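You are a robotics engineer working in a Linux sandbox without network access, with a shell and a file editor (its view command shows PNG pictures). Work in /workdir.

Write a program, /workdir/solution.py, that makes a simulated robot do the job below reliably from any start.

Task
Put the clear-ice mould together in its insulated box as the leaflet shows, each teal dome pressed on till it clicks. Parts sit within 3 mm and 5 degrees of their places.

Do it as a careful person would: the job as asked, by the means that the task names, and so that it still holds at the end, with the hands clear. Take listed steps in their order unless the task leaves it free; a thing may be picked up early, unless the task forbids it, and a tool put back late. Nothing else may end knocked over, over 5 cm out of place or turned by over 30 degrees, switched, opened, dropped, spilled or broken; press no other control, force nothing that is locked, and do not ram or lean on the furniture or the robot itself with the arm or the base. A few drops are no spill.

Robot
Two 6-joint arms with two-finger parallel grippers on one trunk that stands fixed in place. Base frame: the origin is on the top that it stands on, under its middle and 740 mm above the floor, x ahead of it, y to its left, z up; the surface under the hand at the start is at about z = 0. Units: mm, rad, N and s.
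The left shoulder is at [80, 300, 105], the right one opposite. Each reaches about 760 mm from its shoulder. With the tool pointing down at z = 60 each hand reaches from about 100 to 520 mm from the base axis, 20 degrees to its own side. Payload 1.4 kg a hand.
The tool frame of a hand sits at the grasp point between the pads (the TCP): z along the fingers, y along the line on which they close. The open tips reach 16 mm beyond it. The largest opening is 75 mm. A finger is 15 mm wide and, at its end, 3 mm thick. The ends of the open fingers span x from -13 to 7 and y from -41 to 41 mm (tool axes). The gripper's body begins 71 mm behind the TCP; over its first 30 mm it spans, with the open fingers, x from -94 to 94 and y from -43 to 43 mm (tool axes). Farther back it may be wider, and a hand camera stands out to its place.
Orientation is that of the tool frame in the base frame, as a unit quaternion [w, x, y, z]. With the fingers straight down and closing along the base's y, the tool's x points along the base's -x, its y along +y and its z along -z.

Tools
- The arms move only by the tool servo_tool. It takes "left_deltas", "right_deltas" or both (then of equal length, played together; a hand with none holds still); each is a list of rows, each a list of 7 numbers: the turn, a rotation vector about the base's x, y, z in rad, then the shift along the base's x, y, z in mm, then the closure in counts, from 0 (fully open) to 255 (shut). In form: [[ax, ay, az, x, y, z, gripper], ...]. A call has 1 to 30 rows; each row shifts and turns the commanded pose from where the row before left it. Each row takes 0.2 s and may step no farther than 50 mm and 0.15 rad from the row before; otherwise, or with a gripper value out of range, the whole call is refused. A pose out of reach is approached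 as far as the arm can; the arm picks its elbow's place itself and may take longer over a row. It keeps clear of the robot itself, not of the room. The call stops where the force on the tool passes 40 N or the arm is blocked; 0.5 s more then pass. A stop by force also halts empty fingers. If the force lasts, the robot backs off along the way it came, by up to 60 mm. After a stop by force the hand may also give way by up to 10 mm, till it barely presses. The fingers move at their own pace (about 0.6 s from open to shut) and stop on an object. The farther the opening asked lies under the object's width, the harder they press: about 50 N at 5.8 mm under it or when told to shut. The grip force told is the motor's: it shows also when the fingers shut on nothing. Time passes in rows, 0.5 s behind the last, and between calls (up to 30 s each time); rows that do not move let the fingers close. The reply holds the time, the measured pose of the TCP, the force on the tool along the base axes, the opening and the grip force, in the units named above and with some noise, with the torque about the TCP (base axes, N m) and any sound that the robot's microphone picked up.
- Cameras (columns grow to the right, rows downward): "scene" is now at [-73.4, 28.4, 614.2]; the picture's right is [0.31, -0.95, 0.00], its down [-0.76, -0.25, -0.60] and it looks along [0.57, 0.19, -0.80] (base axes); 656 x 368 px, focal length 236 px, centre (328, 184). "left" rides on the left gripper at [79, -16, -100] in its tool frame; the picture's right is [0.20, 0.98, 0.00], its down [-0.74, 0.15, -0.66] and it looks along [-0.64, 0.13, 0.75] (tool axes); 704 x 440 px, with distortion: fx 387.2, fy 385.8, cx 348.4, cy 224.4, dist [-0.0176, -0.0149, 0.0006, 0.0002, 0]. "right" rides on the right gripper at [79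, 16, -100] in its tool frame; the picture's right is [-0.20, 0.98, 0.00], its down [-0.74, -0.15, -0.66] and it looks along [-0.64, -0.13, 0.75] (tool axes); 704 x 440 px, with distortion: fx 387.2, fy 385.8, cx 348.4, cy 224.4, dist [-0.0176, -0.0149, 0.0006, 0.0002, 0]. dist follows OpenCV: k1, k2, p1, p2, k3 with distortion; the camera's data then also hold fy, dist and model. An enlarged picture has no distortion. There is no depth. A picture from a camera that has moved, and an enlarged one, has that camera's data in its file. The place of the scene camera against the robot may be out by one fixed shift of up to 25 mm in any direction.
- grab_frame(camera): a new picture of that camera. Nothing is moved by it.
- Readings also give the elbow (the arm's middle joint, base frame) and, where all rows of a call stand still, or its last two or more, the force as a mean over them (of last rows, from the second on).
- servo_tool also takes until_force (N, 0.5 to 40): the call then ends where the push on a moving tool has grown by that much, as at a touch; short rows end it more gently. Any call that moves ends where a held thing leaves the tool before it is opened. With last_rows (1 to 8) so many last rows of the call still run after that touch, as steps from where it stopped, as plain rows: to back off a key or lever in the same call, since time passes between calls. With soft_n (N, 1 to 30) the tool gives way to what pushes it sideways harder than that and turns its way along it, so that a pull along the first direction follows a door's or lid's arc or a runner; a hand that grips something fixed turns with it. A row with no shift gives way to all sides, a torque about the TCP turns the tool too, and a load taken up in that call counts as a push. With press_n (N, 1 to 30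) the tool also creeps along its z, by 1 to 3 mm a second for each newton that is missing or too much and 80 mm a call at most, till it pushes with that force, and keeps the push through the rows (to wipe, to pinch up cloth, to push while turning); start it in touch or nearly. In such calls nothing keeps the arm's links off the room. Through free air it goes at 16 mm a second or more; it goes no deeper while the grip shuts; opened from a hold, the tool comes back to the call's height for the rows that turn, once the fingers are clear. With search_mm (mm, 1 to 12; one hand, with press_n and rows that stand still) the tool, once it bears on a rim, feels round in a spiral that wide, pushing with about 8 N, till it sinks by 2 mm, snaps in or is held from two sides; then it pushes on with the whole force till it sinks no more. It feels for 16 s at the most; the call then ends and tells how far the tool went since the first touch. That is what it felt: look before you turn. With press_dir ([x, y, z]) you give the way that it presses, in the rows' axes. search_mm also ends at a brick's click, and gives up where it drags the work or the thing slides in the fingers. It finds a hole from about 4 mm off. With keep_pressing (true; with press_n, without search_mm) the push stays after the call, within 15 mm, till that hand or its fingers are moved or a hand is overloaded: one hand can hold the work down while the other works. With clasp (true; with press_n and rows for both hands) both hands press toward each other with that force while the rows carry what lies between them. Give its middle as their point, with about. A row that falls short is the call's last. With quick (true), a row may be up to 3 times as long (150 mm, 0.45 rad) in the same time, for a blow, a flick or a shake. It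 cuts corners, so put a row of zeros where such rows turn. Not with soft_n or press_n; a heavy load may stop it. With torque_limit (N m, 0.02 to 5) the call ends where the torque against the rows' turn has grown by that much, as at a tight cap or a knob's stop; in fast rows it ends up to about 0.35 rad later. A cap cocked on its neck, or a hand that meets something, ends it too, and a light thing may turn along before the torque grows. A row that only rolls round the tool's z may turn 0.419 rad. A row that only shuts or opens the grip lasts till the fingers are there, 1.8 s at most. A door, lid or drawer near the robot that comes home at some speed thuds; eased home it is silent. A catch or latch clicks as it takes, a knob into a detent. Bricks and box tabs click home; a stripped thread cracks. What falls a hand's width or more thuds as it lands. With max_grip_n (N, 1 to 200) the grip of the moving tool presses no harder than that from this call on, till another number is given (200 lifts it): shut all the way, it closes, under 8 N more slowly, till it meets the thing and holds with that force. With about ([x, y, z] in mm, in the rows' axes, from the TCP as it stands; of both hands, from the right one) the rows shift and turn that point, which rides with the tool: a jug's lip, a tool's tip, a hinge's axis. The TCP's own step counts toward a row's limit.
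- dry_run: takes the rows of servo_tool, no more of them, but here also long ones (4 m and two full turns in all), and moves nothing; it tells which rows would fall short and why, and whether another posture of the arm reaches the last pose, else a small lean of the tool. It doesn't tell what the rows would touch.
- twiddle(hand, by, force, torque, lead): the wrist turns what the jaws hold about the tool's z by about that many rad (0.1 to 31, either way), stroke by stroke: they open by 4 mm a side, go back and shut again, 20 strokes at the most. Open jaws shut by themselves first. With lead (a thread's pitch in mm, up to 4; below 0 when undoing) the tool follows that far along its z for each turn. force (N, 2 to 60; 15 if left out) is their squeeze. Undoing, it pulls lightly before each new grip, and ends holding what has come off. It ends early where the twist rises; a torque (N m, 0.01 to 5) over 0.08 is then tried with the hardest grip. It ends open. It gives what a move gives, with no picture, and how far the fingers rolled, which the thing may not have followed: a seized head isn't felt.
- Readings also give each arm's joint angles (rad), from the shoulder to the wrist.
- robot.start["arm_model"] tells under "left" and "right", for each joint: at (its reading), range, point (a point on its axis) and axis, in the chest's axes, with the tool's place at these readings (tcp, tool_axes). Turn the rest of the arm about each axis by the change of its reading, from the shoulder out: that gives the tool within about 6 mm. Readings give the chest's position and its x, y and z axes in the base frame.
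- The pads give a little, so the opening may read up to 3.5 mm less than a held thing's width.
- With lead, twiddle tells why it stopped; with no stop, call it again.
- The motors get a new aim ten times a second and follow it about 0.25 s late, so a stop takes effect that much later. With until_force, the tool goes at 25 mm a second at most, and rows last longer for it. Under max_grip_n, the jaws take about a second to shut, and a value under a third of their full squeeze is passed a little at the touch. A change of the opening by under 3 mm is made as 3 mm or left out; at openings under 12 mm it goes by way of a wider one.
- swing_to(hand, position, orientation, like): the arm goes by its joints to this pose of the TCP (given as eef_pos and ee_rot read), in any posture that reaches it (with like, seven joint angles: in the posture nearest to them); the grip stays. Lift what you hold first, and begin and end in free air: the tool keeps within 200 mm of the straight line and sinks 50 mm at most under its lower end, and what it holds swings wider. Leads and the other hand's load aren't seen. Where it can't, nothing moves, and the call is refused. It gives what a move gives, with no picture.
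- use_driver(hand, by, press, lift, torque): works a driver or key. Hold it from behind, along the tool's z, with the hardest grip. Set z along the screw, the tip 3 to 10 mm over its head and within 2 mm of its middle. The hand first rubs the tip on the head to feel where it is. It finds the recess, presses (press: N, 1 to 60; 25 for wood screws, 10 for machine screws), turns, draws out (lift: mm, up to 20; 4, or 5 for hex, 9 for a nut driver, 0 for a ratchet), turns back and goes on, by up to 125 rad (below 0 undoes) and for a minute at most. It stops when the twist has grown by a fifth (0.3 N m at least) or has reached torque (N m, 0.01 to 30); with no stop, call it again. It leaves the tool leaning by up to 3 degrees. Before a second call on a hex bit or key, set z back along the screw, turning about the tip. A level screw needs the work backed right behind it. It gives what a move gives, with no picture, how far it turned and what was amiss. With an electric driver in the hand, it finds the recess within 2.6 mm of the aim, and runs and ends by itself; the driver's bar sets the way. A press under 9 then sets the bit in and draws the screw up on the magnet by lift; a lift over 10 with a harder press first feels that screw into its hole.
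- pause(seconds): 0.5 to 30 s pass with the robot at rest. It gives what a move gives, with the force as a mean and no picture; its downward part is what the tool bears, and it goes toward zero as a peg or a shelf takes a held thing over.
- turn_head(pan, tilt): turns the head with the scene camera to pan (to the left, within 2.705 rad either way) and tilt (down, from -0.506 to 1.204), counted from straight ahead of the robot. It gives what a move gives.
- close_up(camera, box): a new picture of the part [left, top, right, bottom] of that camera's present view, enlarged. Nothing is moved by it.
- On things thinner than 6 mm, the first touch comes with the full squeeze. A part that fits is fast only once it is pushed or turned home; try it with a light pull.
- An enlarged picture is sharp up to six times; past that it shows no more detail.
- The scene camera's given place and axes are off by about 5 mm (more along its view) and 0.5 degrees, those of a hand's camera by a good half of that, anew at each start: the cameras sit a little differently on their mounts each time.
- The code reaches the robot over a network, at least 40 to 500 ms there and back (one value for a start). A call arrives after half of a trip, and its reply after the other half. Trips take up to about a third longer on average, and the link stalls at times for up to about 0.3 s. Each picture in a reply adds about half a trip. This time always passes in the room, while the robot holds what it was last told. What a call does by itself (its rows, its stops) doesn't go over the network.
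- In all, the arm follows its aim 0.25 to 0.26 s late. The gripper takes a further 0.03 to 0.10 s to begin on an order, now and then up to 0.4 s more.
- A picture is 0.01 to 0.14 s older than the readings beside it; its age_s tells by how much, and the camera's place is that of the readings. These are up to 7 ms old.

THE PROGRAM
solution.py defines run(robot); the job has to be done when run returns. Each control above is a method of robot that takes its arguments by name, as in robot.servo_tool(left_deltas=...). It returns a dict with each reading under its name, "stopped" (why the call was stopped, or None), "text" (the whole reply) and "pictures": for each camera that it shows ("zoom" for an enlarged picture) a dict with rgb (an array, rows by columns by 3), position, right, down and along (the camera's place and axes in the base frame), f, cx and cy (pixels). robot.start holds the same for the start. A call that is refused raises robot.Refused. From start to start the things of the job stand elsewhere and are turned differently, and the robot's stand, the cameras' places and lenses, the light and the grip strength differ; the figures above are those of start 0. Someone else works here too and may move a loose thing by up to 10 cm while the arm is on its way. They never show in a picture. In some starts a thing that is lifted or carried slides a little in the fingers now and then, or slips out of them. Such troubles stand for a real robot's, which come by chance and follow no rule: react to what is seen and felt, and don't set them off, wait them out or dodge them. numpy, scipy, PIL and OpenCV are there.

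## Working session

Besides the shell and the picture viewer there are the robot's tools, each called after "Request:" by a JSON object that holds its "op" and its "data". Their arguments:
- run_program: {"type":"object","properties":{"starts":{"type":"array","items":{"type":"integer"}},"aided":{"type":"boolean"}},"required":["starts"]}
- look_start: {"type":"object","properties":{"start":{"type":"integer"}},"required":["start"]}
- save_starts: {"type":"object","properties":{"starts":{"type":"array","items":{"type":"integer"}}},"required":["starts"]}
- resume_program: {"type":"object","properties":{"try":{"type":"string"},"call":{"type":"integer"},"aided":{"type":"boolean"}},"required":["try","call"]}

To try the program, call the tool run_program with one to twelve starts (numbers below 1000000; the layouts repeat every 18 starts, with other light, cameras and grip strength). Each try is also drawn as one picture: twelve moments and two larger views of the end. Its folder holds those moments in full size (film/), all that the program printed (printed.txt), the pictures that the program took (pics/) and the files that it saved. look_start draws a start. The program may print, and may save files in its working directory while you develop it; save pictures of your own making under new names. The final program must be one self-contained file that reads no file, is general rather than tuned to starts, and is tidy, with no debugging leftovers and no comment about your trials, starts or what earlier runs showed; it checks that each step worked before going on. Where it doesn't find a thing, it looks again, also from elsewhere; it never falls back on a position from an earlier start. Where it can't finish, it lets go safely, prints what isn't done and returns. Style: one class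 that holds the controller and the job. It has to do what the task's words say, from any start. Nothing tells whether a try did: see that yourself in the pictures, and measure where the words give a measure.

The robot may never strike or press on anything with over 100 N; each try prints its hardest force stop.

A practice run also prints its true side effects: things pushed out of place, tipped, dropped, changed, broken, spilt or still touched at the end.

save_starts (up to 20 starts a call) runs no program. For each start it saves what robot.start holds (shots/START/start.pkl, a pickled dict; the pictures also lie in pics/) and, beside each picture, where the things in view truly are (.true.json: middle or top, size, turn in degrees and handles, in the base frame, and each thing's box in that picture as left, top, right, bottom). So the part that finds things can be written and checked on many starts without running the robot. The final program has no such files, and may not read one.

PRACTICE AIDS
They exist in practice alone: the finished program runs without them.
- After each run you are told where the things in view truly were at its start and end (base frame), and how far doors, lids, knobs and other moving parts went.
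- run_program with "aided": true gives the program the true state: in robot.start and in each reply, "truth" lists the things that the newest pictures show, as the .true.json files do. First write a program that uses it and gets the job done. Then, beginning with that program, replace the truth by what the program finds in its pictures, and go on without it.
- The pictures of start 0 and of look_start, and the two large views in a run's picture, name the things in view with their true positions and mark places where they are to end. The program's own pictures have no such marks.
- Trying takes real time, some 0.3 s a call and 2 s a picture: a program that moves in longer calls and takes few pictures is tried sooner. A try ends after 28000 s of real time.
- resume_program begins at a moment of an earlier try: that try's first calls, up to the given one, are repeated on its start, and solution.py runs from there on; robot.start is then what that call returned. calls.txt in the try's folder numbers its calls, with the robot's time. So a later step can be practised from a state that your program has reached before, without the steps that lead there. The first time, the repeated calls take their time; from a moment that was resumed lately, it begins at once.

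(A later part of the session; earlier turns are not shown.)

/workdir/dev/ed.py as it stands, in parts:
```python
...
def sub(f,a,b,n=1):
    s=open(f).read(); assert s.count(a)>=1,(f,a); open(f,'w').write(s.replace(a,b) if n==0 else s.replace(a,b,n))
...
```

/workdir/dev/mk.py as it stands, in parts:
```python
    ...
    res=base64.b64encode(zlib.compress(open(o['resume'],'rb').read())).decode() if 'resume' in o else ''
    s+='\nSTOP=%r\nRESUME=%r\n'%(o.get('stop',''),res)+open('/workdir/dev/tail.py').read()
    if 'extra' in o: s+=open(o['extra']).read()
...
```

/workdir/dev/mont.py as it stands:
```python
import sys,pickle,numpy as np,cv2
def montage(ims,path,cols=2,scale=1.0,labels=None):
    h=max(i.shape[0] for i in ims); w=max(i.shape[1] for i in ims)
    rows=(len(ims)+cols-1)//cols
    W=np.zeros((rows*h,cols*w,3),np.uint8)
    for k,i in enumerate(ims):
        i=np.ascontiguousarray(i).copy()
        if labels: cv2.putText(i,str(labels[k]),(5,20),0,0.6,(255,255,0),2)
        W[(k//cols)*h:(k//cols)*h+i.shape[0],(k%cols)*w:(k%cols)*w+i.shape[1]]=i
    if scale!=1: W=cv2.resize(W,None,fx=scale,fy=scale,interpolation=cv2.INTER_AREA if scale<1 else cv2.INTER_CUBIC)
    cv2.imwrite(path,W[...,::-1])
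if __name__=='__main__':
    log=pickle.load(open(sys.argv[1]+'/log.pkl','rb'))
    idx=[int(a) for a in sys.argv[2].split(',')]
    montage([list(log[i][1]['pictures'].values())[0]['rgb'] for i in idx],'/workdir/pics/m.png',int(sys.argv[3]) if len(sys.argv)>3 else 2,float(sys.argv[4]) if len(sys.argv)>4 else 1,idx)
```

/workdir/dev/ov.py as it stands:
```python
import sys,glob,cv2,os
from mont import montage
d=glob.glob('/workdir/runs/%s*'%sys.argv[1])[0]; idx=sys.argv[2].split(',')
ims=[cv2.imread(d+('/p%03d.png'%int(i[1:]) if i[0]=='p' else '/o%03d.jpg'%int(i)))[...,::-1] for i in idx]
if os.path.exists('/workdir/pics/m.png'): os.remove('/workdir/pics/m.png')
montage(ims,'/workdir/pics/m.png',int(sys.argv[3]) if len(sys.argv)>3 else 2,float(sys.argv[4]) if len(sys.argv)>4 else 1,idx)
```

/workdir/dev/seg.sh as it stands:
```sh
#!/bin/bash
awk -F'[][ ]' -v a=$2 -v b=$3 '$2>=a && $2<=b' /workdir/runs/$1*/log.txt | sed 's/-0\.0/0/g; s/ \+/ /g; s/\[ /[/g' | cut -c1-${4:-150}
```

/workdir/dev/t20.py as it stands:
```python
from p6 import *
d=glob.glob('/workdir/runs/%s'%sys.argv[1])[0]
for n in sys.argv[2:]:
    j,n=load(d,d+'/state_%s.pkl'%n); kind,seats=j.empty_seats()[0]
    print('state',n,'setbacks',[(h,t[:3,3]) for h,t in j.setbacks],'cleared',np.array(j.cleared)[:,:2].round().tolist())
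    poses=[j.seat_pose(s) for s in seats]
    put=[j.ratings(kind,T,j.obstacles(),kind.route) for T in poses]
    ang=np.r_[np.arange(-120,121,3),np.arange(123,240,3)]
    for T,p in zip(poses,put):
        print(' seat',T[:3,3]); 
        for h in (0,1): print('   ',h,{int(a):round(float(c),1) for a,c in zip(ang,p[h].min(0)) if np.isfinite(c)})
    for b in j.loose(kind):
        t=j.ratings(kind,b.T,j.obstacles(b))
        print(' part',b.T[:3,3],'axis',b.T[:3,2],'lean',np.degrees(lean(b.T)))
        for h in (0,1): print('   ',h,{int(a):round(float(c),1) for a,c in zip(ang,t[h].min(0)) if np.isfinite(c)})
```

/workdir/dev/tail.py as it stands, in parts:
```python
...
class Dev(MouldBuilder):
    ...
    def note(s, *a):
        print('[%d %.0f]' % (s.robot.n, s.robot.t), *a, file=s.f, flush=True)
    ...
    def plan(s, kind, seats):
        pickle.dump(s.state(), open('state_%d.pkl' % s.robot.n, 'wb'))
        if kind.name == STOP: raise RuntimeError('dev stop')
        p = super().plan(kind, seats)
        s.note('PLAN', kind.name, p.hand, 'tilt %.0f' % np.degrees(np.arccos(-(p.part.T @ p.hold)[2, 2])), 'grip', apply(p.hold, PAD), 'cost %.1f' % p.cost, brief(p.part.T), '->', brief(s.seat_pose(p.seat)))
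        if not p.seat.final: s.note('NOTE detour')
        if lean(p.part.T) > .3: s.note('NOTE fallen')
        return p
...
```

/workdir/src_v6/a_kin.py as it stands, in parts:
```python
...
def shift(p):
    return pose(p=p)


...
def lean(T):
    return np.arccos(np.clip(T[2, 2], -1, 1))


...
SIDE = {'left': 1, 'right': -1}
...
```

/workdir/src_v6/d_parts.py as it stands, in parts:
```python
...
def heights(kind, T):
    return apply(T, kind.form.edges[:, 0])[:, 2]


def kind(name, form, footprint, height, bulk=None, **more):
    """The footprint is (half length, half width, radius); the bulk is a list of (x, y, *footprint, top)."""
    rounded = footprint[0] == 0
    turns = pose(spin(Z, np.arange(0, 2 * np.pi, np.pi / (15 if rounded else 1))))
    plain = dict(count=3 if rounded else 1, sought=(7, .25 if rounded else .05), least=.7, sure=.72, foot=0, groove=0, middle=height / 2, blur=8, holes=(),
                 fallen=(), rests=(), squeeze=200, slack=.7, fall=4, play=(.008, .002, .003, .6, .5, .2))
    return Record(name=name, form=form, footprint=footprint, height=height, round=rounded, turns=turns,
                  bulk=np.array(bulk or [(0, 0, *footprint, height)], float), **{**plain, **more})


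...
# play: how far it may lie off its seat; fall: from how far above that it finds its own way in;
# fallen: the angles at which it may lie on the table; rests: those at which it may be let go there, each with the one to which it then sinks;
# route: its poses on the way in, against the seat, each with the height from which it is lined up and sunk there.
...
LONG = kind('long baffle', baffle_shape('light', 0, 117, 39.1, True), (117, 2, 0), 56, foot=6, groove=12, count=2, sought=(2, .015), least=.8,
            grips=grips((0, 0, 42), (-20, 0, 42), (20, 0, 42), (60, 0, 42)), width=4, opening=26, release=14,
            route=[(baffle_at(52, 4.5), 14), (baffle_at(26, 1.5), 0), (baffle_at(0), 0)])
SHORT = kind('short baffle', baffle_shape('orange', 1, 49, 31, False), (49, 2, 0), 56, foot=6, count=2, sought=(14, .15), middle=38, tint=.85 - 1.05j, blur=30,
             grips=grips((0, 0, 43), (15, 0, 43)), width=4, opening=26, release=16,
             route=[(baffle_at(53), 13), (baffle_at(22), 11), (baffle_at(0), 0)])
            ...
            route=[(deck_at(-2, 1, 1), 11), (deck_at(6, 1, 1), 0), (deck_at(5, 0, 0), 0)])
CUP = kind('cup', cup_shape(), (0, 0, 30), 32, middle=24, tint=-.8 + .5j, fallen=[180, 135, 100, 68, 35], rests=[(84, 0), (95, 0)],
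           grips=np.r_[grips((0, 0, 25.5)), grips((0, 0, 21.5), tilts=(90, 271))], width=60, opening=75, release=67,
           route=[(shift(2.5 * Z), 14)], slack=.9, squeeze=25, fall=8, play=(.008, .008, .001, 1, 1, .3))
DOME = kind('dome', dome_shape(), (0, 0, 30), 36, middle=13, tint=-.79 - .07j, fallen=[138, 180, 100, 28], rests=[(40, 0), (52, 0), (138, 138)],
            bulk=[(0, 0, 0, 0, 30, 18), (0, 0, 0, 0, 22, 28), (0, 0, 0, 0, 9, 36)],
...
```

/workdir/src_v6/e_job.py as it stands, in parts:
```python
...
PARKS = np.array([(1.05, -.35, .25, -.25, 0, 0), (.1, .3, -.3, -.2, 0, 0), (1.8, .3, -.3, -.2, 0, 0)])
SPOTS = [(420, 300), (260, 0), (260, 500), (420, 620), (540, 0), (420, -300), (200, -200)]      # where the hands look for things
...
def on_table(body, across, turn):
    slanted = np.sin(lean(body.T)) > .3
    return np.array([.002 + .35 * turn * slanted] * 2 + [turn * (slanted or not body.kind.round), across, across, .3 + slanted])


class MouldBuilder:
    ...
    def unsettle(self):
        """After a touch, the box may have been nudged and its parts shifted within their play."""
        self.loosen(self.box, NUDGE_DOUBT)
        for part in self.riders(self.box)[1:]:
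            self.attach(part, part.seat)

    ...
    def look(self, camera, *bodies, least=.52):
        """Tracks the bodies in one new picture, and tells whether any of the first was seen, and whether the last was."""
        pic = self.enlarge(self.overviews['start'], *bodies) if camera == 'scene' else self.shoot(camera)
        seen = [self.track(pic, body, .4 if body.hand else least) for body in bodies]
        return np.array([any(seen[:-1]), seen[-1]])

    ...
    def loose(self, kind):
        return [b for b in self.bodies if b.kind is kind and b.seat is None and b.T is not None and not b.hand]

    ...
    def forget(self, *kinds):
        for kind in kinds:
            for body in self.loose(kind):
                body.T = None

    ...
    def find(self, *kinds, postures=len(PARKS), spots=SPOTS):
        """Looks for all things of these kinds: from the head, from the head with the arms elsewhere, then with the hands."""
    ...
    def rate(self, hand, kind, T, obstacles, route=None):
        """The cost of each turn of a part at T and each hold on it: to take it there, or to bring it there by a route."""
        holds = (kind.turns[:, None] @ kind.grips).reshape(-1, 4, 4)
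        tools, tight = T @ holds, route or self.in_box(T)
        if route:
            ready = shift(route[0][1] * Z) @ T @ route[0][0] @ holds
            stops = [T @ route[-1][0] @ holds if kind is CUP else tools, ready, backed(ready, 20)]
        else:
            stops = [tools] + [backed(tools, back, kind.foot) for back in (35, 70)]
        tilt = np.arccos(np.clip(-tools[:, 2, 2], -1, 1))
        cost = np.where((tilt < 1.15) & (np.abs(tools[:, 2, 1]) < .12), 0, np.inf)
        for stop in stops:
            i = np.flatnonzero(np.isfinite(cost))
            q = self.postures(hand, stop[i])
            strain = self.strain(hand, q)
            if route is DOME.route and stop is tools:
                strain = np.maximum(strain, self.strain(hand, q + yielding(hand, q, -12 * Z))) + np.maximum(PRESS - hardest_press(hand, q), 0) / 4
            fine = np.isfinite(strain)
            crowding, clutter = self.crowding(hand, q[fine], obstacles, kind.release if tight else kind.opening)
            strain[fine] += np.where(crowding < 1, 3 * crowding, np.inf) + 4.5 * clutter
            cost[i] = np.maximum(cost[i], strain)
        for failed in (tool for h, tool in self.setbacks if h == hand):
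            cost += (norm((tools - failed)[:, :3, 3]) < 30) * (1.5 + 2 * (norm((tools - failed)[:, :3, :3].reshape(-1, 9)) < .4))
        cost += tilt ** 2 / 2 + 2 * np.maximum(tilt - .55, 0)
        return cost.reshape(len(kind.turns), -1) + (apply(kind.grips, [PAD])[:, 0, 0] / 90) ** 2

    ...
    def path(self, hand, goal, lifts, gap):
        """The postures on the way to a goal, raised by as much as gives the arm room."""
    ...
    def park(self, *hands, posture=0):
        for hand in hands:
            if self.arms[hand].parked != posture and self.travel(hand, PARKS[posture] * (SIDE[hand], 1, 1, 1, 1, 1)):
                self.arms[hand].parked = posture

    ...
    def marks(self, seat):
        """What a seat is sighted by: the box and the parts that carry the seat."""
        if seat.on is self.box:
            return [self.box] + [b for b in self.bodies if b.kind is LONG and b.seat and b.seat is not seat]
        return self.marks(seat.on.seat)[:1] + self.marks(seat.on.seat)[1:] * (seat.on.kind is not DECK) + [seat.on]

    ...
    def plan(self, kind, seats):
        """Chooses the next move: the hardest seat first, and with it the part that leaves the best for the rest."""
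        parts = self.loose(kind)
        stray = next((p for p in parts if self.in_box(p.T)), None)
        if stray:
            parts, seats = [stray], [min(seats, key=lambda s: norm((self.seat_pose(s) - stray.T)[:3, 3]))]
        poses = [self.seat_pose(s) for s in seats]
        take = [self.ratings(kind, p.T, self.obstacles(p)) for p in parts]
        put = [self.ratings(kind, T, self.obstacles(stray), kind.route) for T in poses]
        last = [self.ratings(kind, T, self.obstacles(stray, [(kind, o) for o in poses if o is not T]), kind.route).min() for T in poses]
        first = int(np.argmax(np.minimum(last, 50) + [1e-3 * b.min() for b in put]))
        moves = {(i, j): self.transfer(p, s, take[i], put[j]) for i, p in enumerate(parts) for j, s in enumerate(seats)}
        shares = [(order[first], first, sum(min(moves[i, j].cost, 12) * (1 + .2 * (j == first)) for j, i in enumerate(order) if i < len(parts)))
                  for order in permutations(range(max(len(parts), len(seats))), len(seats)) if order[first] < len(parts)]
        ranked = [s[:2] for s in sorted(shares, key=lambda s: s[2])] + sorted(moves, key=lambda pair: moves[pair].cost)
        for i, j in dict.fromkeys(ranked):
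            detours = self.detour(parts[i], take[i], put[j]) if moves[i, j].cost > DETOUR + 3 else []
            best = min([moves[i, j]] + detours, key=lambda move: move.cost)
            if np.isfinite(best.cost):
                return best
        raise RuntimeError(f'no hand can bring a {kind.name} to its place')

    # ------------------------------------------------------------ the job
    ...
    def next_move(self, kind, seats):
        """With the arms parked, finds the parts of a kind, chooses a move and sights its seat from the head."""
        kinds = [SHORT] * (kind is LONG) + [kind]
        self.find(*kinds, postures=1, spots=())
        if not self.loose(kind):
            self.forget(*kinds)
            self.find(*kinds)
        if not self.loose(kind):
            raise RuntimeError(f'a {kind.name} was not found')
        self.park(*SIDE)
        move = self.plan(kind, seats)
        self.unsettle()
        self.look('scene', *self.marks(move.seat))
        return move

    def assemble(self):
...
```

```bash
cd /workdir/dev; cat ed.py; cat > /tmp/e1.py <<'E'
import sys; sys.path.insert(0,'/workdir/dev')
from ed import *
sub(J,"""    slanted = np.sin(lean(body.T)) > .3
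    return np.array([.002 + .35 * turn * slanted] * 2 + [turn * (slanted or not body.kind.round), across, across, .3 + slanted])
""","""    \"\"\"The doubt about the pose of a thing on the table.\"\"\"
    slanted = np.sin(lean(body.T)) > .3
    rocked = slanted and body.kind.rocks
    return np.array([.002 + .35 * turn * rocked] * 2 + [turn * (slanted or not body.kind.round), across, across, .3 + rocked])
""")
sub(D,"fallen=(), rests=(), squeeze","fallen=(), rocks=False, rests=(), squeeze")
sub(D,"fallen=[180, 135, 100, 68, 35], rests","fallen=[180, 135, 100, 68, 35], rocks=True, rests")
sub(D,"fallen=[138, 180, 100, 28], rests","fallen=[138, 180, 100, 28], rocks=True, rests")
sub(D,"# fallen: the angles at which it may lie on the table; rests","# fallen: the angles at which it may lie on the table; rocks: whether it may also lie between them;\n# rests")
sub(J,"""        holds = (kind.turns[:, None] @ kind.grips).reshape(-1, 4, 4)
""","""        T = shift(max(-heights(kind, T).min(), 0) * Z) @ T
        holds = (kind.turns[:, None] @ kind.grips).reshape(-1, 4, 4)
""")
sub(J,"""                return best
        raise RuntimeError(f'no hand can bring a {kind.name} to its place')
""","""                return best
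        return None
""")
sub(J,'''        """With the arms parked, finds the parts of a kind, chooses a move and sights its seat from the head."""
        kinds = [SHORT] * (kind is LONG) + [kind]
        self.find(*kinds, postures=1, spots=())
        if not self.loose(kind):
            self.forget(*kinds)
            self.find(*kinds)
        if not self.loose(kind):
            raise RuntimeError(f'a {kind.name} was not found')
        self.park(*SIDE)
        move = self.plan(kind, seats)
        self.unsettle()
        self.look('scene', *self.marks(move.seat))
        return move
''','''        """Finds the parts of a kind, chooses a move and sights its seat from the head. Without a move, it looks anew."""
        kinds = [SHORT] * (kind is LONG) + [kind]
        for postures, spots in ((1, ()), (len(PARKS), SPOTS), (0, SPOTS)):
            self.find(*kinds, postures=postures, spots=spots)
            self.park(*SIDE)
            move = self.loose(kind) and self.plan(kind, seats)
            if move:
                self.unsettle()
                self.look('scene', *self.marks(move.seat))
                return move
            self.forget(*kinds)
        raise RuntimeError(f'no {kind.name} was found that a hand can bring to its place')
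''')
sub(T,"""        p = super().plan(kind, seats)
""","""        p = super().plan(kind, seats)
        if not p: return s.note('NOTE noplan')
""")
E
python3 /tmp/e1.py; python3 t20.py 024_start83 475 600 | grep -A2 part; cat /workdir/src/b_shapes.py | sed -n 1,200p
```

```text
A,B,C,D,J,T=['/workdir/'+f for f in('src/a_kin.py','src/b_shapes.py','src/c_vision.py','src/d_parts.py','src/e_job.py','dev/tail.py')]
def sub(f,a,b,n=1):
    s=open(f).read(); assert s.count(a)>=1,(f,a); open(f,'w').write(s.replace(a,b) if n==0 else s.replace(a,b,n))
def cut(f,a,b,new):
    s=open(f).read(); i=s.index(a); j=s.index(b,i) if b else len(s); open(f,'w').write(s[:i]+new+s[j:])
 part [ 120.61 -154.91   24.94] axis [ 0. -0. -1.] lean 179.97491445017388
    0 {138: 13.2, 141: 11.2, 144: 10.8, 147: 9.9, 150: 8.7, 153: 7.8, 156: 6.5, 159: 5.5, 186: 7.1, 189: 6.8, 192: 6.8, 195: 6.4, 198: 4.1, 201: 3.0, 204: 2.3, 207: 2.3, 210: 2.3, 213: 2.4, 216: 2.5, 219: 2.6, 222: 2.7, 225: 2.9, 228: 3.9}
    1 {138: 13.1, 141: 10.9, 144: 9.8, 147: 8.6, 150: 8.3, 153: 7.4, 156: 2.7, 159: 2.4, 162: 3.0, 165: 2.7, 168: 2.1, 171: 1.7, 174: 1.7, 177: 1.8, 180: 1.9, 183: 2.0, 186: 2.3, 189: 2.9, 192: 3.9, 195: 5.3, 198: 5.6, 201: 5.6, 204: 5.5, 207: 5.5, 210: 5.9, 213: 6.8, 216: 8.7, 219: 9.4, 222: 9.7}
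 part [321.68 107.15   7.66] axis [-0.72 -0.69 -0.01] lean 90.53936519266709
    0 {-84: 2.5, -81: 1.6, -78: 1.8, -75: 2.0, -72: 2.2, -69: 2.4, -66: 2.6, -63: 2.8, -60: 3.0, -57: 3.3, -54: 3.6, -51: 3.9, -48: 4.3, -45: 4.6, 48: 3.8, 51: 3.1, 54: 2.8, 57: 2.6, 60: 2.4, 63: 2.2, 66: 2.1, 69: 1.9, 72: 1.8, 75: 1.6, 78: 1.5, 81: 1.4, 84: 1.3, 87: 1.1, 90: 1.2, 93: 1.3, 96: 1.5, 99: 1.6, 102: 2.0, 105: 3.2}
    1 {-81: 1.6, -78: 1.7, -75: 1.8, -72: 2.0, -69: 2.2, -66: 2.3, -63: 2.5, -60: 2.7, -57: 2.9, -54: 3.1, -51: 3.3, -48: 3.5, -45: 3.7, -42: 3.9}
--
 part [151.24  14.68   6.93] axis [ 1.   -0.02  0.  ] lean 89.83148740661484
    0 {-99: 3.0, -96: 2.4, -93: 2.1, -90: 2.2, -87: 2.4, -84: 2.7, -81: 3.0, -78: 3.4, -75: 4.0, -72: 4.6, 66: 3.0, 69: 2.7, 72: 2.5, 75: 2.3, 78: 2.1, 81: 1.9, 84: 1.8, 87: 1.6, 90: 1.8, 93: 2.1, 96: 2.5}
    1 {-99: 2.6, -96: 2.3, -93: 2.1, -90: 2.1, -87: 2.3, -84: 2.5, -81: 2.8, -78: 3.2, -75: 3.6, -72: 4.1, 60: 3.4, 63: 3.2, 66: 2.9, 69: 2.7, 72: 2.5, 75: 2.3, 78: 2.1, 81: 1.9, 84: 1.7, 87: 1.6, 90: 1.8, 93: 2.0, 96: 2.4}


# ---------------------------------------------------------------- shapes
# An edge is a point, its tangent and the normals of the two faces that meet there. A solid is a set of half-spaces.
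# The tone tells whether a shape is stronger (1) or weaker (-1) in its colour than what lies behind it, or either (0).

def line(a, b, n1, n2, step=3.):
    d = np.subtract(b, a, dtype=float)
    n = max(1, int(norm(d) / step + .537))
    edges = np.tile([a, unit(d), unit(n1), unit(n2)], (n, 1, 1))
    edges[:, 0] += np.outer((np.arange(n) + .5) / n, d)
    return edges


def circle(n):
    return spin(Z, (np.arange(n) + .3) * 2 * np.pi / n) @ X


def ring(centre, r, n1, n2):
    out = circle(int(24 + r // 10 * 16))
    return np.stack([centre + r * out, np.cross(Z, out), unit(n1[0] * out + n1[1] * Z), unit(n2[0] * out + n2[1] * Z)], 1)


def prism(profile, axes, low, high, step=3.):
    """The edges of a counter-clockwise profile in the first two axes, drawn out along the third."""
    basis = np.eye(3)[list(axes)]
    d = np.roll(profile, -1, 0) - profile
    normals, p, w = np.c_[d[:, 1], -d[:, 0]] @ basis[:2], profile @ basis[:2], basis[2]
    edges = []
    for i in range(len(p)):
        edges += [line(p[i] + h * w, p[(i + 1) % len(p)] + h * w, normals[i], n, step) for h, n in ((low, -w), (high, w))]
        if d[i - 1, 0] * d[i, 1] > d[i - 1, 1] * d[i, 0]:
            edges.append(line(p[i] + low * w, p[i] + high * w, normals[i - 1], normals[i], step))
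    return np.concatenate(edges)


def hull(points):
    planes = ConvexHull(points).equations
    return planes[np.unique(planes.round(4), axis=0, return_index=True)[1]]


def corners(xs, ys, zs):
    return np.array([(x, y, z) for x in xs for y in ys for z in zs], float)


def block(xs, ys, zs):
    return hull(corners(xs, ys, zs))


def drum(*profile):
    return hull(np.concatenate([(r - .15) * circle(20) + z * Z for r, z in profile]))


def shape(colour, tone, edges, solids, lathe=np.zeros((0, 4))):
    tones = np.concatenate([np.full(len(e), t) for e, t in zip(edges, np.broadcast_to(tone, len(edges)))])
    return Record(colour=colour, tones=tones, edges=np.concatenate(edges), solids=solids, lathe=lathe)


def turned_shape(colour, profile, solids):
    """A body of revolution, from its (radius, height) profile, which runs up the outside."""
    p = np.array(profile, float)
    d = np.diff(p, axis=0)
    normals = unit(np.c_[d[:, 1], -d[:, 0]])
    rings = [ring(p[i, 1] * Z, p[i, 0], normals[i - 1], normals[i])
             for i in range(1, len(d)) if d[i - 1, 0] * d[i, 1] > d[i - 1, 1] * d[i, 0]]
    lathe = [(*(p[i] + t * d[i]), *normals[i]) for i in range(len(d)) if normals[i, 0] > .1
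             for t in np.arange(.8, norm(d[i]), 1.5) / norm(d[i])]
    return shape(colour, 1, rings, solids, np.array(lathe))


def box_shape(with_foot, length=135.54, width=67.57, height=77.1, bevel=4.4, wall=17.74, rib=3.27, depth=7.73, top=70.6):
    """The edges at the foot help to find the box, but its shadow makes them too vague for fine work."""
    rim, solids, guides = [], [], []
    for u, v, a, b in ((X, Y, length, width), (-X, Y, length, width), (Y, X, width, length), (-Y, X, width, length)):
        for inset, z, *normals in [(0, height - bevel, u, u + Z), (bevel, height, Z, u + Z)] + [(1.1, 0, u, -Z)] * with_foot:
            rim.append(line(u * (a - inset) - v * (b - inset) + z * Z, u * (a - inset) + v * (b - inset) + z * Z, *normals, 4))
        section = ((a - 1.1 * with_foot, 1.1 * with_foot, 0), (a, 0, height - bevel), (a - bevel, bevel, height), (a - wall + bevel, bevel, height),
                   (a - wall + .8, 0, height - bevel), (a - wall + .8, 1.1, 0))
        solids.append(hull([u * p + k * v * (b - q) + z * Z for k in (-1, 1) for p, q, z in section]))
    for i, j, _ in corners((-1, 1), (-1, 1), (0,)):
        rim.append(line((i * length, j * width, 8), (i * length, j * width, height - bevel - 2), i * X, j * Y, 4))
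    section = np.array([(2.5, 15), (2.5 + rib, 15), (2.5 + rib, top), (1.44 + rib, top), (2.5, top - 3.9)])
    for end, row, k in corners((-1, 1), (-31, 31), (-1, 1)):
        ends = sorted((end * (length - wall - depth), end * (length - wall)))
        profile = (section * (k, 1) + (row, 0))[::int(k)]
        edges = prism(profile, (1, 2, 0), *ends, 2)
        guides.append(edges[edges[:, 0, 2] > 23])
        solids.append(hull([(x, *p) for p in profile for x in ends]))
    return shape('light', [-1] * len(rim) + [1] * len(guides), rim + guides, solids)


def baffle_shape(colour, tone, length, pitch, slotted_top, gap=2.55, bevel=1.4, mouth=1.5, depth=28.8):
    slot = [(gap + mouth, 56), (gap, 56 - mouth), (gap, 56 - depth)]
    slot += [(-x, z) for x, z in slot[::-1]]
    end = [(length - bevel, 0), (length, bevel), (length, 56 - bevel), (length - bevel, 56)]
    profile = np.array(end + [(c + x, z) for c in (pitch, -pitch) for x, z in slot] + [(-x, z) for x, z in end[::-1]])
    spans = ((-length, -pitch - gap), (gap - pitch, pitch - gap), (pitch + gap, length))
    solids = [block((a + .2, b - .2), (-2, 2), (1, 55)) for a, b in spans]
    solids.append(block((-length, length), (-2, 2), (1, 56 - depth) if slotted_top else (depth, 55)))
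    if not slotted_top:
        profile = (profile * (1, -1) + (0, 56))[::-1]
    return shape(colour, tone, [prism(profile, (0, 2, 1), -2, 2, 2.5)], solids)


def deck_shape(length=117., width=48.85, pitch=78.08, r=27.6, tab=15.5, inner=41.42, outer=45.57, top=26.):
    plate = prism(np.array([(-length, -width), (length, -width), (length, width), (-length, width)]), (0, 1, 2), 0, 6)
    holes = [ring(k * pitch * X + 6 * Z, r, (0, 1), (-1, 0)) for k in (-1, 0, 1)]
    sides = ((inner, outer), (-outer, -inner))
    tabs = [prism(np.array([(-tab, a), (tab, a), (tab, b), (-tab, b)]), (0, 1, 2), 6, top, 2) for a, b in sides]
    return shape('light', 0, [e[e[:, 0, 2] > 5.9] for e in (plate, *holes)] + [e[e[:, 0, 2] > 7] for e in tabs],
                 [block((-tab, tab), side, (6, top)) for side in sides] + [block((-length, length), (-width, width), (0, 6))])


def cup_shape():
    bowl = [(15.6, 0), (21.45, 4), (26, 10), (30, 18.8), (30, 28)]
    return turned_shape('blue', [(0, 0), *bowl, (25.66, 28), (25.66, 32), (24.1, 32), (23, 24)], [drum(*bowl), drum((25.66, 28), (25.66, 32))])


def dome_shape():
    cap = [(29.9, 0), (29.9, 11), (27.7, 16), (23.9, 21), (18.3, 26), (9, 29.5)]
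    return turned_shape('teal', [(0, 0), *cap, (9, 36), (5.15, 36), (4.8, 33)], [drum(*cap), drum((9, 29.5), (9, 36))])


def vent_shape():
    stem = [(2.6, 0), (3.7, 1.8), (3.7, 10.9)]
    return turned_shape('yellow', [(1.65, 3), (1.65, 0), *stem, (9, 10.9), (9, 25), (7.54, 25), (7.54, 16)], [drum((9, 10.9), (9, 25)), drum(*stem)])


FINGER_INNER = np.array([[4.93, 0, 15.69], [-5.49, 0, 15.6], [-18.05, 0, 1.42], [-46.85, 0, -39.28]])
FINGER_OUTER = np.array([[5.72, 2.59, 16.03], [5.85, 7.45, -11.62], [6.17, 12.2, -23.67], [6., 24.77, -53.23]])


def finger(gap, k, points):
    return (points + gap / 2 * Y) * (1, k, 1)


def finger_shape(gap):
    edges = []
    for k in (-1, 1):
        inner, outer = finger(gap, k, FINGER_INNER), finger(gap, k, FINGER_OUTER)
        edges += [line(.88 * a + .12 * b, .12 * a + .88 * b, -k * Y, np.cross(Y, b - a), norm(b - a) / 13) for a, b in zip(inner, inner[1:])]
        edges += [line(.85 * a + .15 * b, .15 * a + .85 * b, X, (-.6, k, 0), norm(b - a) / 14) for a, b in zip(outer, outer[1:])]
    return shape('light', -1, edges, [])


def gripper_solids(gap):
    """What hides things of the gripper, a little on the large side, in the tool's frame."""
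    tip = np.r_[FINGER_INNER[:3], FINGER_OUTER[:2], [[5.8, 0, -11.6], [-6, 3, 16], [-25, 6, -8]]]
    root = np.r_[FINGER_INNER[2:], FINGER_OUTER[1:], [[6, 0, -11.6], [6, 0, -64], [8, 34, -64], [-50, 20, -42], [-80, 0, -64], [-80, 30, -64]]]
    grow = corners((-.8, .8), (-.5, .8), (-.8, .8))
    solids = [hull(finger(gap, k, (points[:, None] + grow).reshape(-1, 3))) for k in (-1, 1) for points in (tip, root)]
    return solids + [block((-90, 10), (-48, 48), (-105, -60))]


def moved(T, solids):
    back = inv(T)
    return [planes @ back for planes in solids]


def hidden(points, eye, solids):
    out = np.zeros(len(points), bool)
    for planes in solids:
        a, b = points @ planes[:, :3].T + planes[:, 3], planes[:, :3] @ eye + planes[:, 3]
        with np.errstate(all='ignore'):
            t = a / (a - b)
        enter, leave = np.where((a > 0) & (b <= 0), t, 0).max(1), np.where((a <= 0) & (b > 0), t, 1).min(1)
        out |= (enter < leave) & ~((a > 0) & (b > 0)).any(1)
    return out


def outline(form, eye, up):
    """The silhouette of a shape, and the creases round its bright top faces, as seen from the eye.
    The inner edges of a round body, which lie in front of the body itself, are marked, as they are often faint."""
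    P, D, N1, N2 = form.edges.transpose(1, 0, 2)
    view = unit(eye - P)
    f1, f2 = (N1 * view).sum(1), (N2 * view).sum(1)
    crease = (f1 > 0) & (f2 > 0)
    first = np.where(crease, N1 @ up > N2 @ up, f1 > 0)[:, None]
    face, other = np.where(first, N1, N2), np.where(first, N2, N1)
    inward = np.cross(face, D)
    inward *= -np.sign((inward * other).sum(1))[:, None]
    top = face @ up > .6
    seen = np.where(crease, (form.tones >= 0) & top & ((face - other) @ up > .6) & ((face * view).sum(1) > .08),
                    np.maximum(f1, f2) > .03)
    tone = np.where(crease | top & (form.tones == 0), 1, form.tones)

    r, z, nr, nz = np.tile(form.lathe, (2, 1)).T
    cosine = (nr * r - nz * (eye[2] - z)) / (nr * norm(eye[:2]) + 1e-9)
    a = np.arctan2(eye[1], eye[0]) + np.repeat([1, -1], len(form.lathe)) * np.arccos(np.clip(cosine, -1, 1))
    Q, N = np.c_[r * np.cos(a), r * np.sin(a), z], np.c_[nr * np.cos(a), nr * np.sin(a), nz]
    seen = np.r_[seen, np.abs(cosine) < .98]
    beside, inner = np.r_[P + .3 * (N1 + N2), Q + .6 * N], np.zeros(len(seen), bool)
    seen[seen] = ~hidden(beside[seen], eye, form.solids)
    if len(Q):
        inner[seen] = hidden(3 * beside[seen] - 2 * eye, eye, form.solids)
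    return Record(points=np.r_[P, Q], along=np.r_[D, unit(np.cross(N, eye - Q))], inward=np.r_[inward, -N], seen=seen, inner=inner,
                  crease=np.r_[crease, np.zeros(len(Q), bool)], tone=np.r_[tone, np.ones(len(Q))])
```

```bash
cd /workdir; dev/seg.sh 024_start80 288 308 220 | grep -v "scene \(box\|deck\|cup\)" | grep -v "trial 0.[0-6]" | head -50; echo; dev/seg.sh 024_start81 411 460 200 | grep -v "scene \(box\|deck\|cup\)" | grep -v "trial 0.[0-6]" | head -90
```

```text
[288 493] SEATED True (0.3 -0.1 -0.2|0.5)
[288 493] PLAN dome right tilt 27 grip [0. 0. 11.] cost 4.9 (607.4 -157.6 -0.2|-0.1 0 0.0) -> (443.6 21.0 87.9|0.0 0.1 89.3)
[290 502] move r 21 z 90.6 e [3.9 -0.7 1.1] eq [-3 -5 13 -27 -1 -6] F [-4 -1 -1] gap 74.7 
[291 502] o095 right dome OK 0.97 114 of 123 u2 16.4 d [0.2 -0.6 -0.1] [10.4 0.9 6.7] (614.2 -158.3 0.0|-0.1 0 0.0)
[292 505] move r 5 z 49.6 e [0.3 -0.6 0.8] eq [-1 -8 13 -11 0 2] F [-3 -1 0] gap 74.7 
[293 505] o096 right dome FAIL 0.32/0.37 41 of 133 u2 7.8 d [-0.1 0.2 -0. ] [-5.3 -3. -2.6] 
[294 507] move r 3 z 86.9 e [1.5 -0.2 -2.2] eq [-1 -3 16 -17 -2 -2] F [-6 0 -2] gap 74.7 
[294 507] TAKE_HOLD False
[303 626] !! servo_tool stopped in row 22 (right hand): the arm was blocked; the commanded pose is now the measured one stopped in row 22 (right hand): the arm was blocked; the commanded pose is now the measured one
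[303 626] move r 21 z 202.4 e [3.8 -1.9 8.9] eq [6 -4 -29 2 7 0] F [1 -1 1] gap 74.7 
[306 627] o104 scene dome trial 0.95 hits 113 of 127 (607.6 -157.3 0|0 0 0.0)
[306 627] o104 scene dome trial 0.95 hits 114 of 127 (608.0 -157.3 -0.1|-0.1 0 0.0)
[306 627] o104 scene dome trial 0.95 hits 111 of 126 (608.1 -157.3 -0.1|-0.1 0 0.0)
[306 627] o104 scene dome trial 0.95 hits 112 of 126 (608.1 -157.3 -0.2|-0.1 -0.1 0.0)
[306 627] FOUND (608.1 -157.3 -0.2|-0.1 -0.1 0.0)
[306 627] PLAN dome right tilt 30 grip [0. 0. 11.] cost 6.7 (608.1 -157.3 -0.2|-0.1 -0.1 0.0) -> (443.9 20.7 87.6|0.0 0.1 89.4)
[308 639] move r 21 z 91.4 e [-0.8 0.2 0.7] eq [0 -4 3 1 -1 -15] F [-3 -1 -1] gap 74.7 

[411 860] o123 scene dome OK 0.96 70 of 78 u2 0.8 d [0. 0. 0.] [0.1 0. 0.1] (408.3 223.3 87.2|-0.2 0.1 89.8)
[411 860] o123 scene vent OK 0.92 62 of 67 u2 0.9 d [-0. 0.3 0. ] [0.1 0.2 0.1] (408.4 223.3 112.4|-0.3 0.3 89.8)
[411 860] SEATED True (0 -0.2 0.1|0.4)
[411 860] PLAN vent left tilt 45 grip [0. 0. 19.] cost 7.0 (140.6 -229.8 -0.1|0 0.0 0) -> (407.5 67.2 112.8|0.0 0.1 89.9)
[412 860] o124 scene dome OK 0.93 95 of 112 u2 0.1 d [0.1 -0. 0. ] [-0. -0.1 -0.2] (407.9 67.0 87.6|0.0 0.0 89.8)
[414 879] move l 38 z 95.4 e [-0.7 -2. 4.9] eq [-4 -4 -9 -1 3 -2] F [-1 2 1] gap 39.8 
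[415 879] o125 left vent OK 0.96 90 of 93 u2 0.3 d [-0. 0. -0.] [-1.7 -0.8 0.2] (139.2 -230.4 -0.1|0 0 0)
[416 882] move l 6 z 48.1 e [0.2 3.5 -5.2] eq [2 5 8 8 0 -4] F [-1 2 -1] gap 39.8 
[417 882] o126 left vent OK 0.83 79 of 97 u2 0.9 d [-0.1 0. -0. ] [-1.9 -1.2 0.7] (137.5 -231.4 0.0|0 0.0 0)
[418 885] move l 2 z 52.0 e [-0.3 -1.1 -1. ] eq [-1 2 1 -7 -1 3] F [1 0 0] gap 39.8 
[419 886] !! servo_tool None left hand out of reach, approached as far as the arm can: row 4 (row 4: the arm would meet the robot's body; short by 7.0 mm and 0.0 rad)
[419 886] move l 4 z 36.0 e [2. 1.1 9.1] eq [6 -8 -20 29 -6 -2] F [0 0 1] gap 39.8 
[420 888] !! servo_tool None left hand out of reach, approached as far as the arm can: row 1 (row 1: the arm would meet the robot's body; short by 15.0 mm and 0.035 rad)
[420 888] move l 1 z 34.6 e [1.4 -0.1 4.9] eq [-1 -12 0 2 12 -1] F [0 1 0] gap 39.8 
[421 889] !! servo_tool None left hand out of reach, approached as far as the arm can: row 1 (row 1: the arm would meet the robot's body; short by 14.0 mm and 0.017 rad)
[421 889] move l 1 z 34.4 e [1.2 0.1 5. ] eq [0 -12 0 3 9 0] F [0 1 1] gap 39.8 
[422 890] !! servo_tool None left hand out of reach, approached as far as the arm can: row 1 (row 1: the arm would meet the robot's body; short by 14.0 mm and 0.017 rad)
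[422 890] move l 1 z 34.3 e [1.2 0.1 5. ] eq [0 -12 0 3 8 0] F [0 1 1] gap 39.8 
[423 891] !! servo_tool None left hand out of reach, approached as far as the arm can: row 1 (row 1: the arm would meet the robot's body; short by 15.0 mm and 0.017 rad)
[423 891] move l 1 z 34.1 e [1.1 0.1 4.8] eq [0 -11 0 4 8 0] F [-1 0 1] gap 39.8 
[424 893] grip 40 gap 39.8 dz -0.2
[425 895] move l 5 z 87.2 e [-1. -0.3 -11.6] eq [-6 8 25 -21 13 3] F [-2 2 0] gap 39.8 
[425 895] TAKE_HOLD False
[427 895] o127 left vent trial 0.99 hits 97 of 98 (138.9 -230.6 0.1|0 0 0.0)
[427 895] o127 left vent trial 0.99 hits 97 of 98 (139.3 -230.3 0.1|0 0 0.0)
[427 895] o127 left vent trial 0.99 hits 97 of 98 (139.3 -230.3 0.2|0 0 0.0)
[427 895] o127 left vent trial 0.99 hits 97 of 98 (139.4 -230.3 0.3|0 0 0.0)
[427 895] FOUND (139.4 -230.3 0.3|0 0 0.0)
[430 908] move l 38 z 191.1 e [0.3 -1.1 0.8] eq [-5 -1 -2 4 2 3] F [1 0 0] gap 39.8 
[430 908] PLAN vent right tilt 30 grip [0. 0. 19.] cost 8.4 (139.4 -230.3 0.3|0 0 0.0) -> (353.4 -145.5 0.3|0 0 0.0)
[430 908] NOTE detour
[431 908] o128 scene long baffle FAIL 0.00 0 of 0 
[431 908] o128 scene long baffle FAIL 0.00 0 of 0 
[433 922] move r 19 z 96.1 e [-0.9 -0.1 -0. ] eq [1 -1 3 1 0 1] F [0 0 0] gap 39.8 
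[434 922] o129 right vent OK 0.92 41 of 49 u2 0.6 d [-0.2 0.7 -0. ] [-5.4 -0.1 2.8] (138.5 -229.8 0.3|0 0 0.0)
[435 925] move r 6 z 56.3 e [-0.1 -0.3 0.2] eq [-1 -4 1 0 0 2] F [0 -1 1] gap 39.8 
[436 925] o130 right vent OK 0.92 43 of 51 u2 0.0 d [-0. -0. 0.] [-0.3 -0.1 -0.2] (138.0 -229.7 0.2|0 0 0.0)
[437 928] move r 4 z 28.4 e [-1.3 -1.2 -0.4] eq [-5 4 3 1 0 6] F [0 0 0] gap 39.8 
[438 929] move r 1 z 26.8 e [1.2 -0.2 -0.6] eq [0 -1 -1 -4 -3 1] F [0 0 0] gap 39.8 
[439 931] move r 1 z 27.1 e [0.7 0.2 -0.5] eq [-3 0 0 -3 2 1] F [0 0 1] gap 39.8 
[440 935] grip 0 gap 16.8 dz 0.1
[440 935] TAKE_HOLD True
[441 937] move r 4 (140.4 -228.2 17.8|0.6 -0.3 0.1) e [2.4 0.4 -0.3] eq [-3 5 -7 -2 -1 2] F [0 0 -2] gap 16.8 
[442 939] move r 4 (157.6 -227.5 68.3|0.7 -0.7 0.1) e [1.8 0.9 0.3] eq [2 -4 -5 -3 -1 -2] F [-1 0 -1] gap 16.8 
[444 947] move r 30 (352.0 -139.3 28.3|-1.7 -0.5 131.9) e [-0.5 1.8 -2.5] eq [3 8 -3 -2 5 2] F [-1 0 0] gap 16.8 
[445 947] o131 right box FAIL 0.00 0 of 4 
[445 947] o131 right long baffle FAIL 0.00 0 of 0 
[445 947] o131 right long baffle FAIL 0.00 0 of 0 
[445 947] o131 right vent held OK 0.82 35 of 46 u2 0.7 d [0. -1.6 0. ] [1.6 -0.1 -0.5] (351.0 -138.0 27.8|-1.7 -2.2 132.0)
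[446 950] move r 5 (354.1 -140.5 10.8|-2.1 -0.7 132.2) e [-0.7 1.2 -0.5] eq [1 0 -2 2 8 -1] F [0 1 1] gap 16.8 
[447 952] move r 1 (355.5 -142.5 13.1|-2.0 0.4 132.4) e [-0.3 0.4 0.4] eq [3 0 1 0 -4 2] F [0 0 0] gap 16.8 
[448 952] o132 right box FAIL 0.00 0 of 1 
[448 952] o132 right long baffle FAIL 0.00 0 of 0 
[448 952] o132 right long baffle FAIL 0.00 0 of 0 
[448 952] o132 right vent held OK 0.82 35 of 46 u2 0.0 d [-0. -0.1 0. ] [0.1 -0. -0.1] (355.4 -142.4 13.0|-2.0 0.3 132.4)
[449 955] move r 5 (353.0 -145.8 0.5|0.4 0.6 132.4) e [0.1 -0.2 0.1] eq [0 0 0 0 0 0] F [-1 -2 2] gap 16.8 
[450 957] move r 1 (354.1 -145.1 1.1|0 0.5 132.3) e [1.3 -0.3 0.8] eq [0 1 0 -2 -10 2] F [0 1 0] gap 16.8 
[450 957] LOWER True
[450 957] PUT True
[451 958] move r 1 z 28.0 e [-0.5 0.7 -0.2] eq [3 1 0 0 -1 0] F [0 -1 0] gap 16.8 
[452 960] grip 32 gap 32.0 dz 0.0
[453 962] move r 3 z 51.0 e [0.2 0. -0.1] eq [0 3 -2 3 -2 2] F [0 0 -1] gap 32.0 
[454 964] move r 4 z 96.9 e [0.1 -0.2 1.5] eq [1 -6 3 -1 -4 4] F [0 -1 -1] gap 32.0 
[454 964] LET_GO None
[456 973] move r 33 z 198.5 e [-1.2 0.8 1.7] eq [-6 -8 -1 3 2 -3] F [1 -1 2] gap 32.0 
[458 973] o133 scene vent trial 0.94 hits 79 of 83 (355.9 -146.9 0|0 0 0.0)
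[458 973] o133 scene vent trial 0.97 hits 84 of 86 (356.1 -147.0 0|0 0.0 0.0)
[458 973] o133 scene vent trial 0.97 hits 83 of 85 (356.1 -147.0 -0.1|0 0 0.0)
[458 973] o133 scene vent trial 0.97 hits 81 of 83 (356.1 -147.0 -0.1|0 0 0.0)
[458 973] FOUND (356.1 -147.0 -0.1|0 0 0.0)
[458 973] PLAN vent left tilt 27 grip [-0. -0. 19.] cost 0.5 (356.1 -147.0 -0.1|0 0 0.0) -> (407.2 66.9 112.8|0.0 0.1 89.9)
[459 973] o134 scene dome OK 0.94 97 of 113 u2 0.1 d [0.1 -0. 0. ] [0. -0.1 -0.1] (407.8 67.0 87.6|0 0.1 89.8)
[460 990] move l 29 z 95.3 e [-1.2 1.9 -1.5] eq [2 -10 22 -10 -6 -3] F [-1 2 0] gap 39.8 
```

```bash
cd /workdir/dev; python3 ov.py 024_start80 94,95,96,97,104,106 3 .6; ./seg.sh 024_start80 306 318 220 | grep -v "scene \(box\|deck\|cup\)" | head -30; grep -n "call 30[34]\|^30[234]" /workdir/runs/024_start80/calls.txt | cut -c1-300
```

```text
[306 627] o104 scene dome trial 0.95 hits 113 of 127 (607.6 -157.3 0|0 0 0.0)
[306 627] o104 scene dome trial 0.95 hits 114 of 127 (608.0 -157.3 -0.1|-0.1 0 0.0)
[306 627] o104 scene dome trial 0.95 hits 111 of 126 (608.1 -157.3 -0.1|-0.1 0 0.0)
[306 627] o104 scene dome trial 0.95 hits 112 of 126 (608.1 -157.3 -0.2|-0.1 -0.1 0.0)
[306 627] FOUND (608.1 -157.3 -0.2|-0.1 -0.1 0.0)
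[306 627] PLAN dome right tilt 30 grip [0. 0. 11.] cost 6.7 (608.1 -157.3 -0.2|-0.1 -0.1 0.0) -> (443.9 20.7 87.6|0.0 0.1 89.4)
[308 639] move r 21 z 91.4 e [-0.8 0.2 0.7] eq [0 -4 3 1 -1 -15] F [-3 -1 -1] gap 74.7 
[309 639] o106 right dome OK 0.95 98 of 111 u2 15.6 d [-0.3 0.5 -0. ] [-3. -3.7 -5.1] (607.5 -159.6 -0.7|-0.1 -0.1 0.0)
[310 642] move r 7 z 41.9 e [-1.9 -1.6 -3.5] eq [-2 0 9 1 1 -2] F [-1 0 0] gap 74.7 
[311 642] o107 right dome OK 0.95 123 of 134 u2 11.3 d [-0.1 0.3 0. ] [-1.9 -0.2 -4.3] (607.0 -159.2 -1.1|-0.1 -0.1 0.0)
[312 644] move r 4 z 16.0 e [-2.1 -1. -2.2] eq [-1 2 0 10 1 -5] F [-1 0 0] gap 74.7 
[313 645] move r 1 z 18.9 e [2.8 -0.2 2.2] eq [-1 2 -7 -6 -3 0] F [3 1 0] gap 74.7 
[314 646] move r 1 z 16.9 e [-1.5 -0.8 -2.6] eq [0 0 7 0 -1 0] F [-1 0 -1] gap 74.7 
[315 648] move r 1 z 18.0 e [-0.2 -0.4 -0.3] eq [-1 2 -5 6 3 3] F [2 2 0] gap 74.7 
[316 650] grip 0 gap 58.1 dz 0.1
[316 650] TAKE_HOLD True
[317 652] move r 4 (605.4 -159.5 16.2|0.2 0.0 -0.2) e [-0.7 -0.6 0.3] eq [0 -5 7 -3 -2 0] F [-2 0 -1] gap 58.1 
[318 653] move r 4 (589.6 -162.9 63.7|0.1 0.3 0) e [0.9 0.7 -2.8] eq [1 12 -13 7 0 2] F [1 0 -1] gap 58.1 
302:302 600.7 s close_up
303:303 625.8 s servo_tool
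304:304 626.7 s swing_to
```

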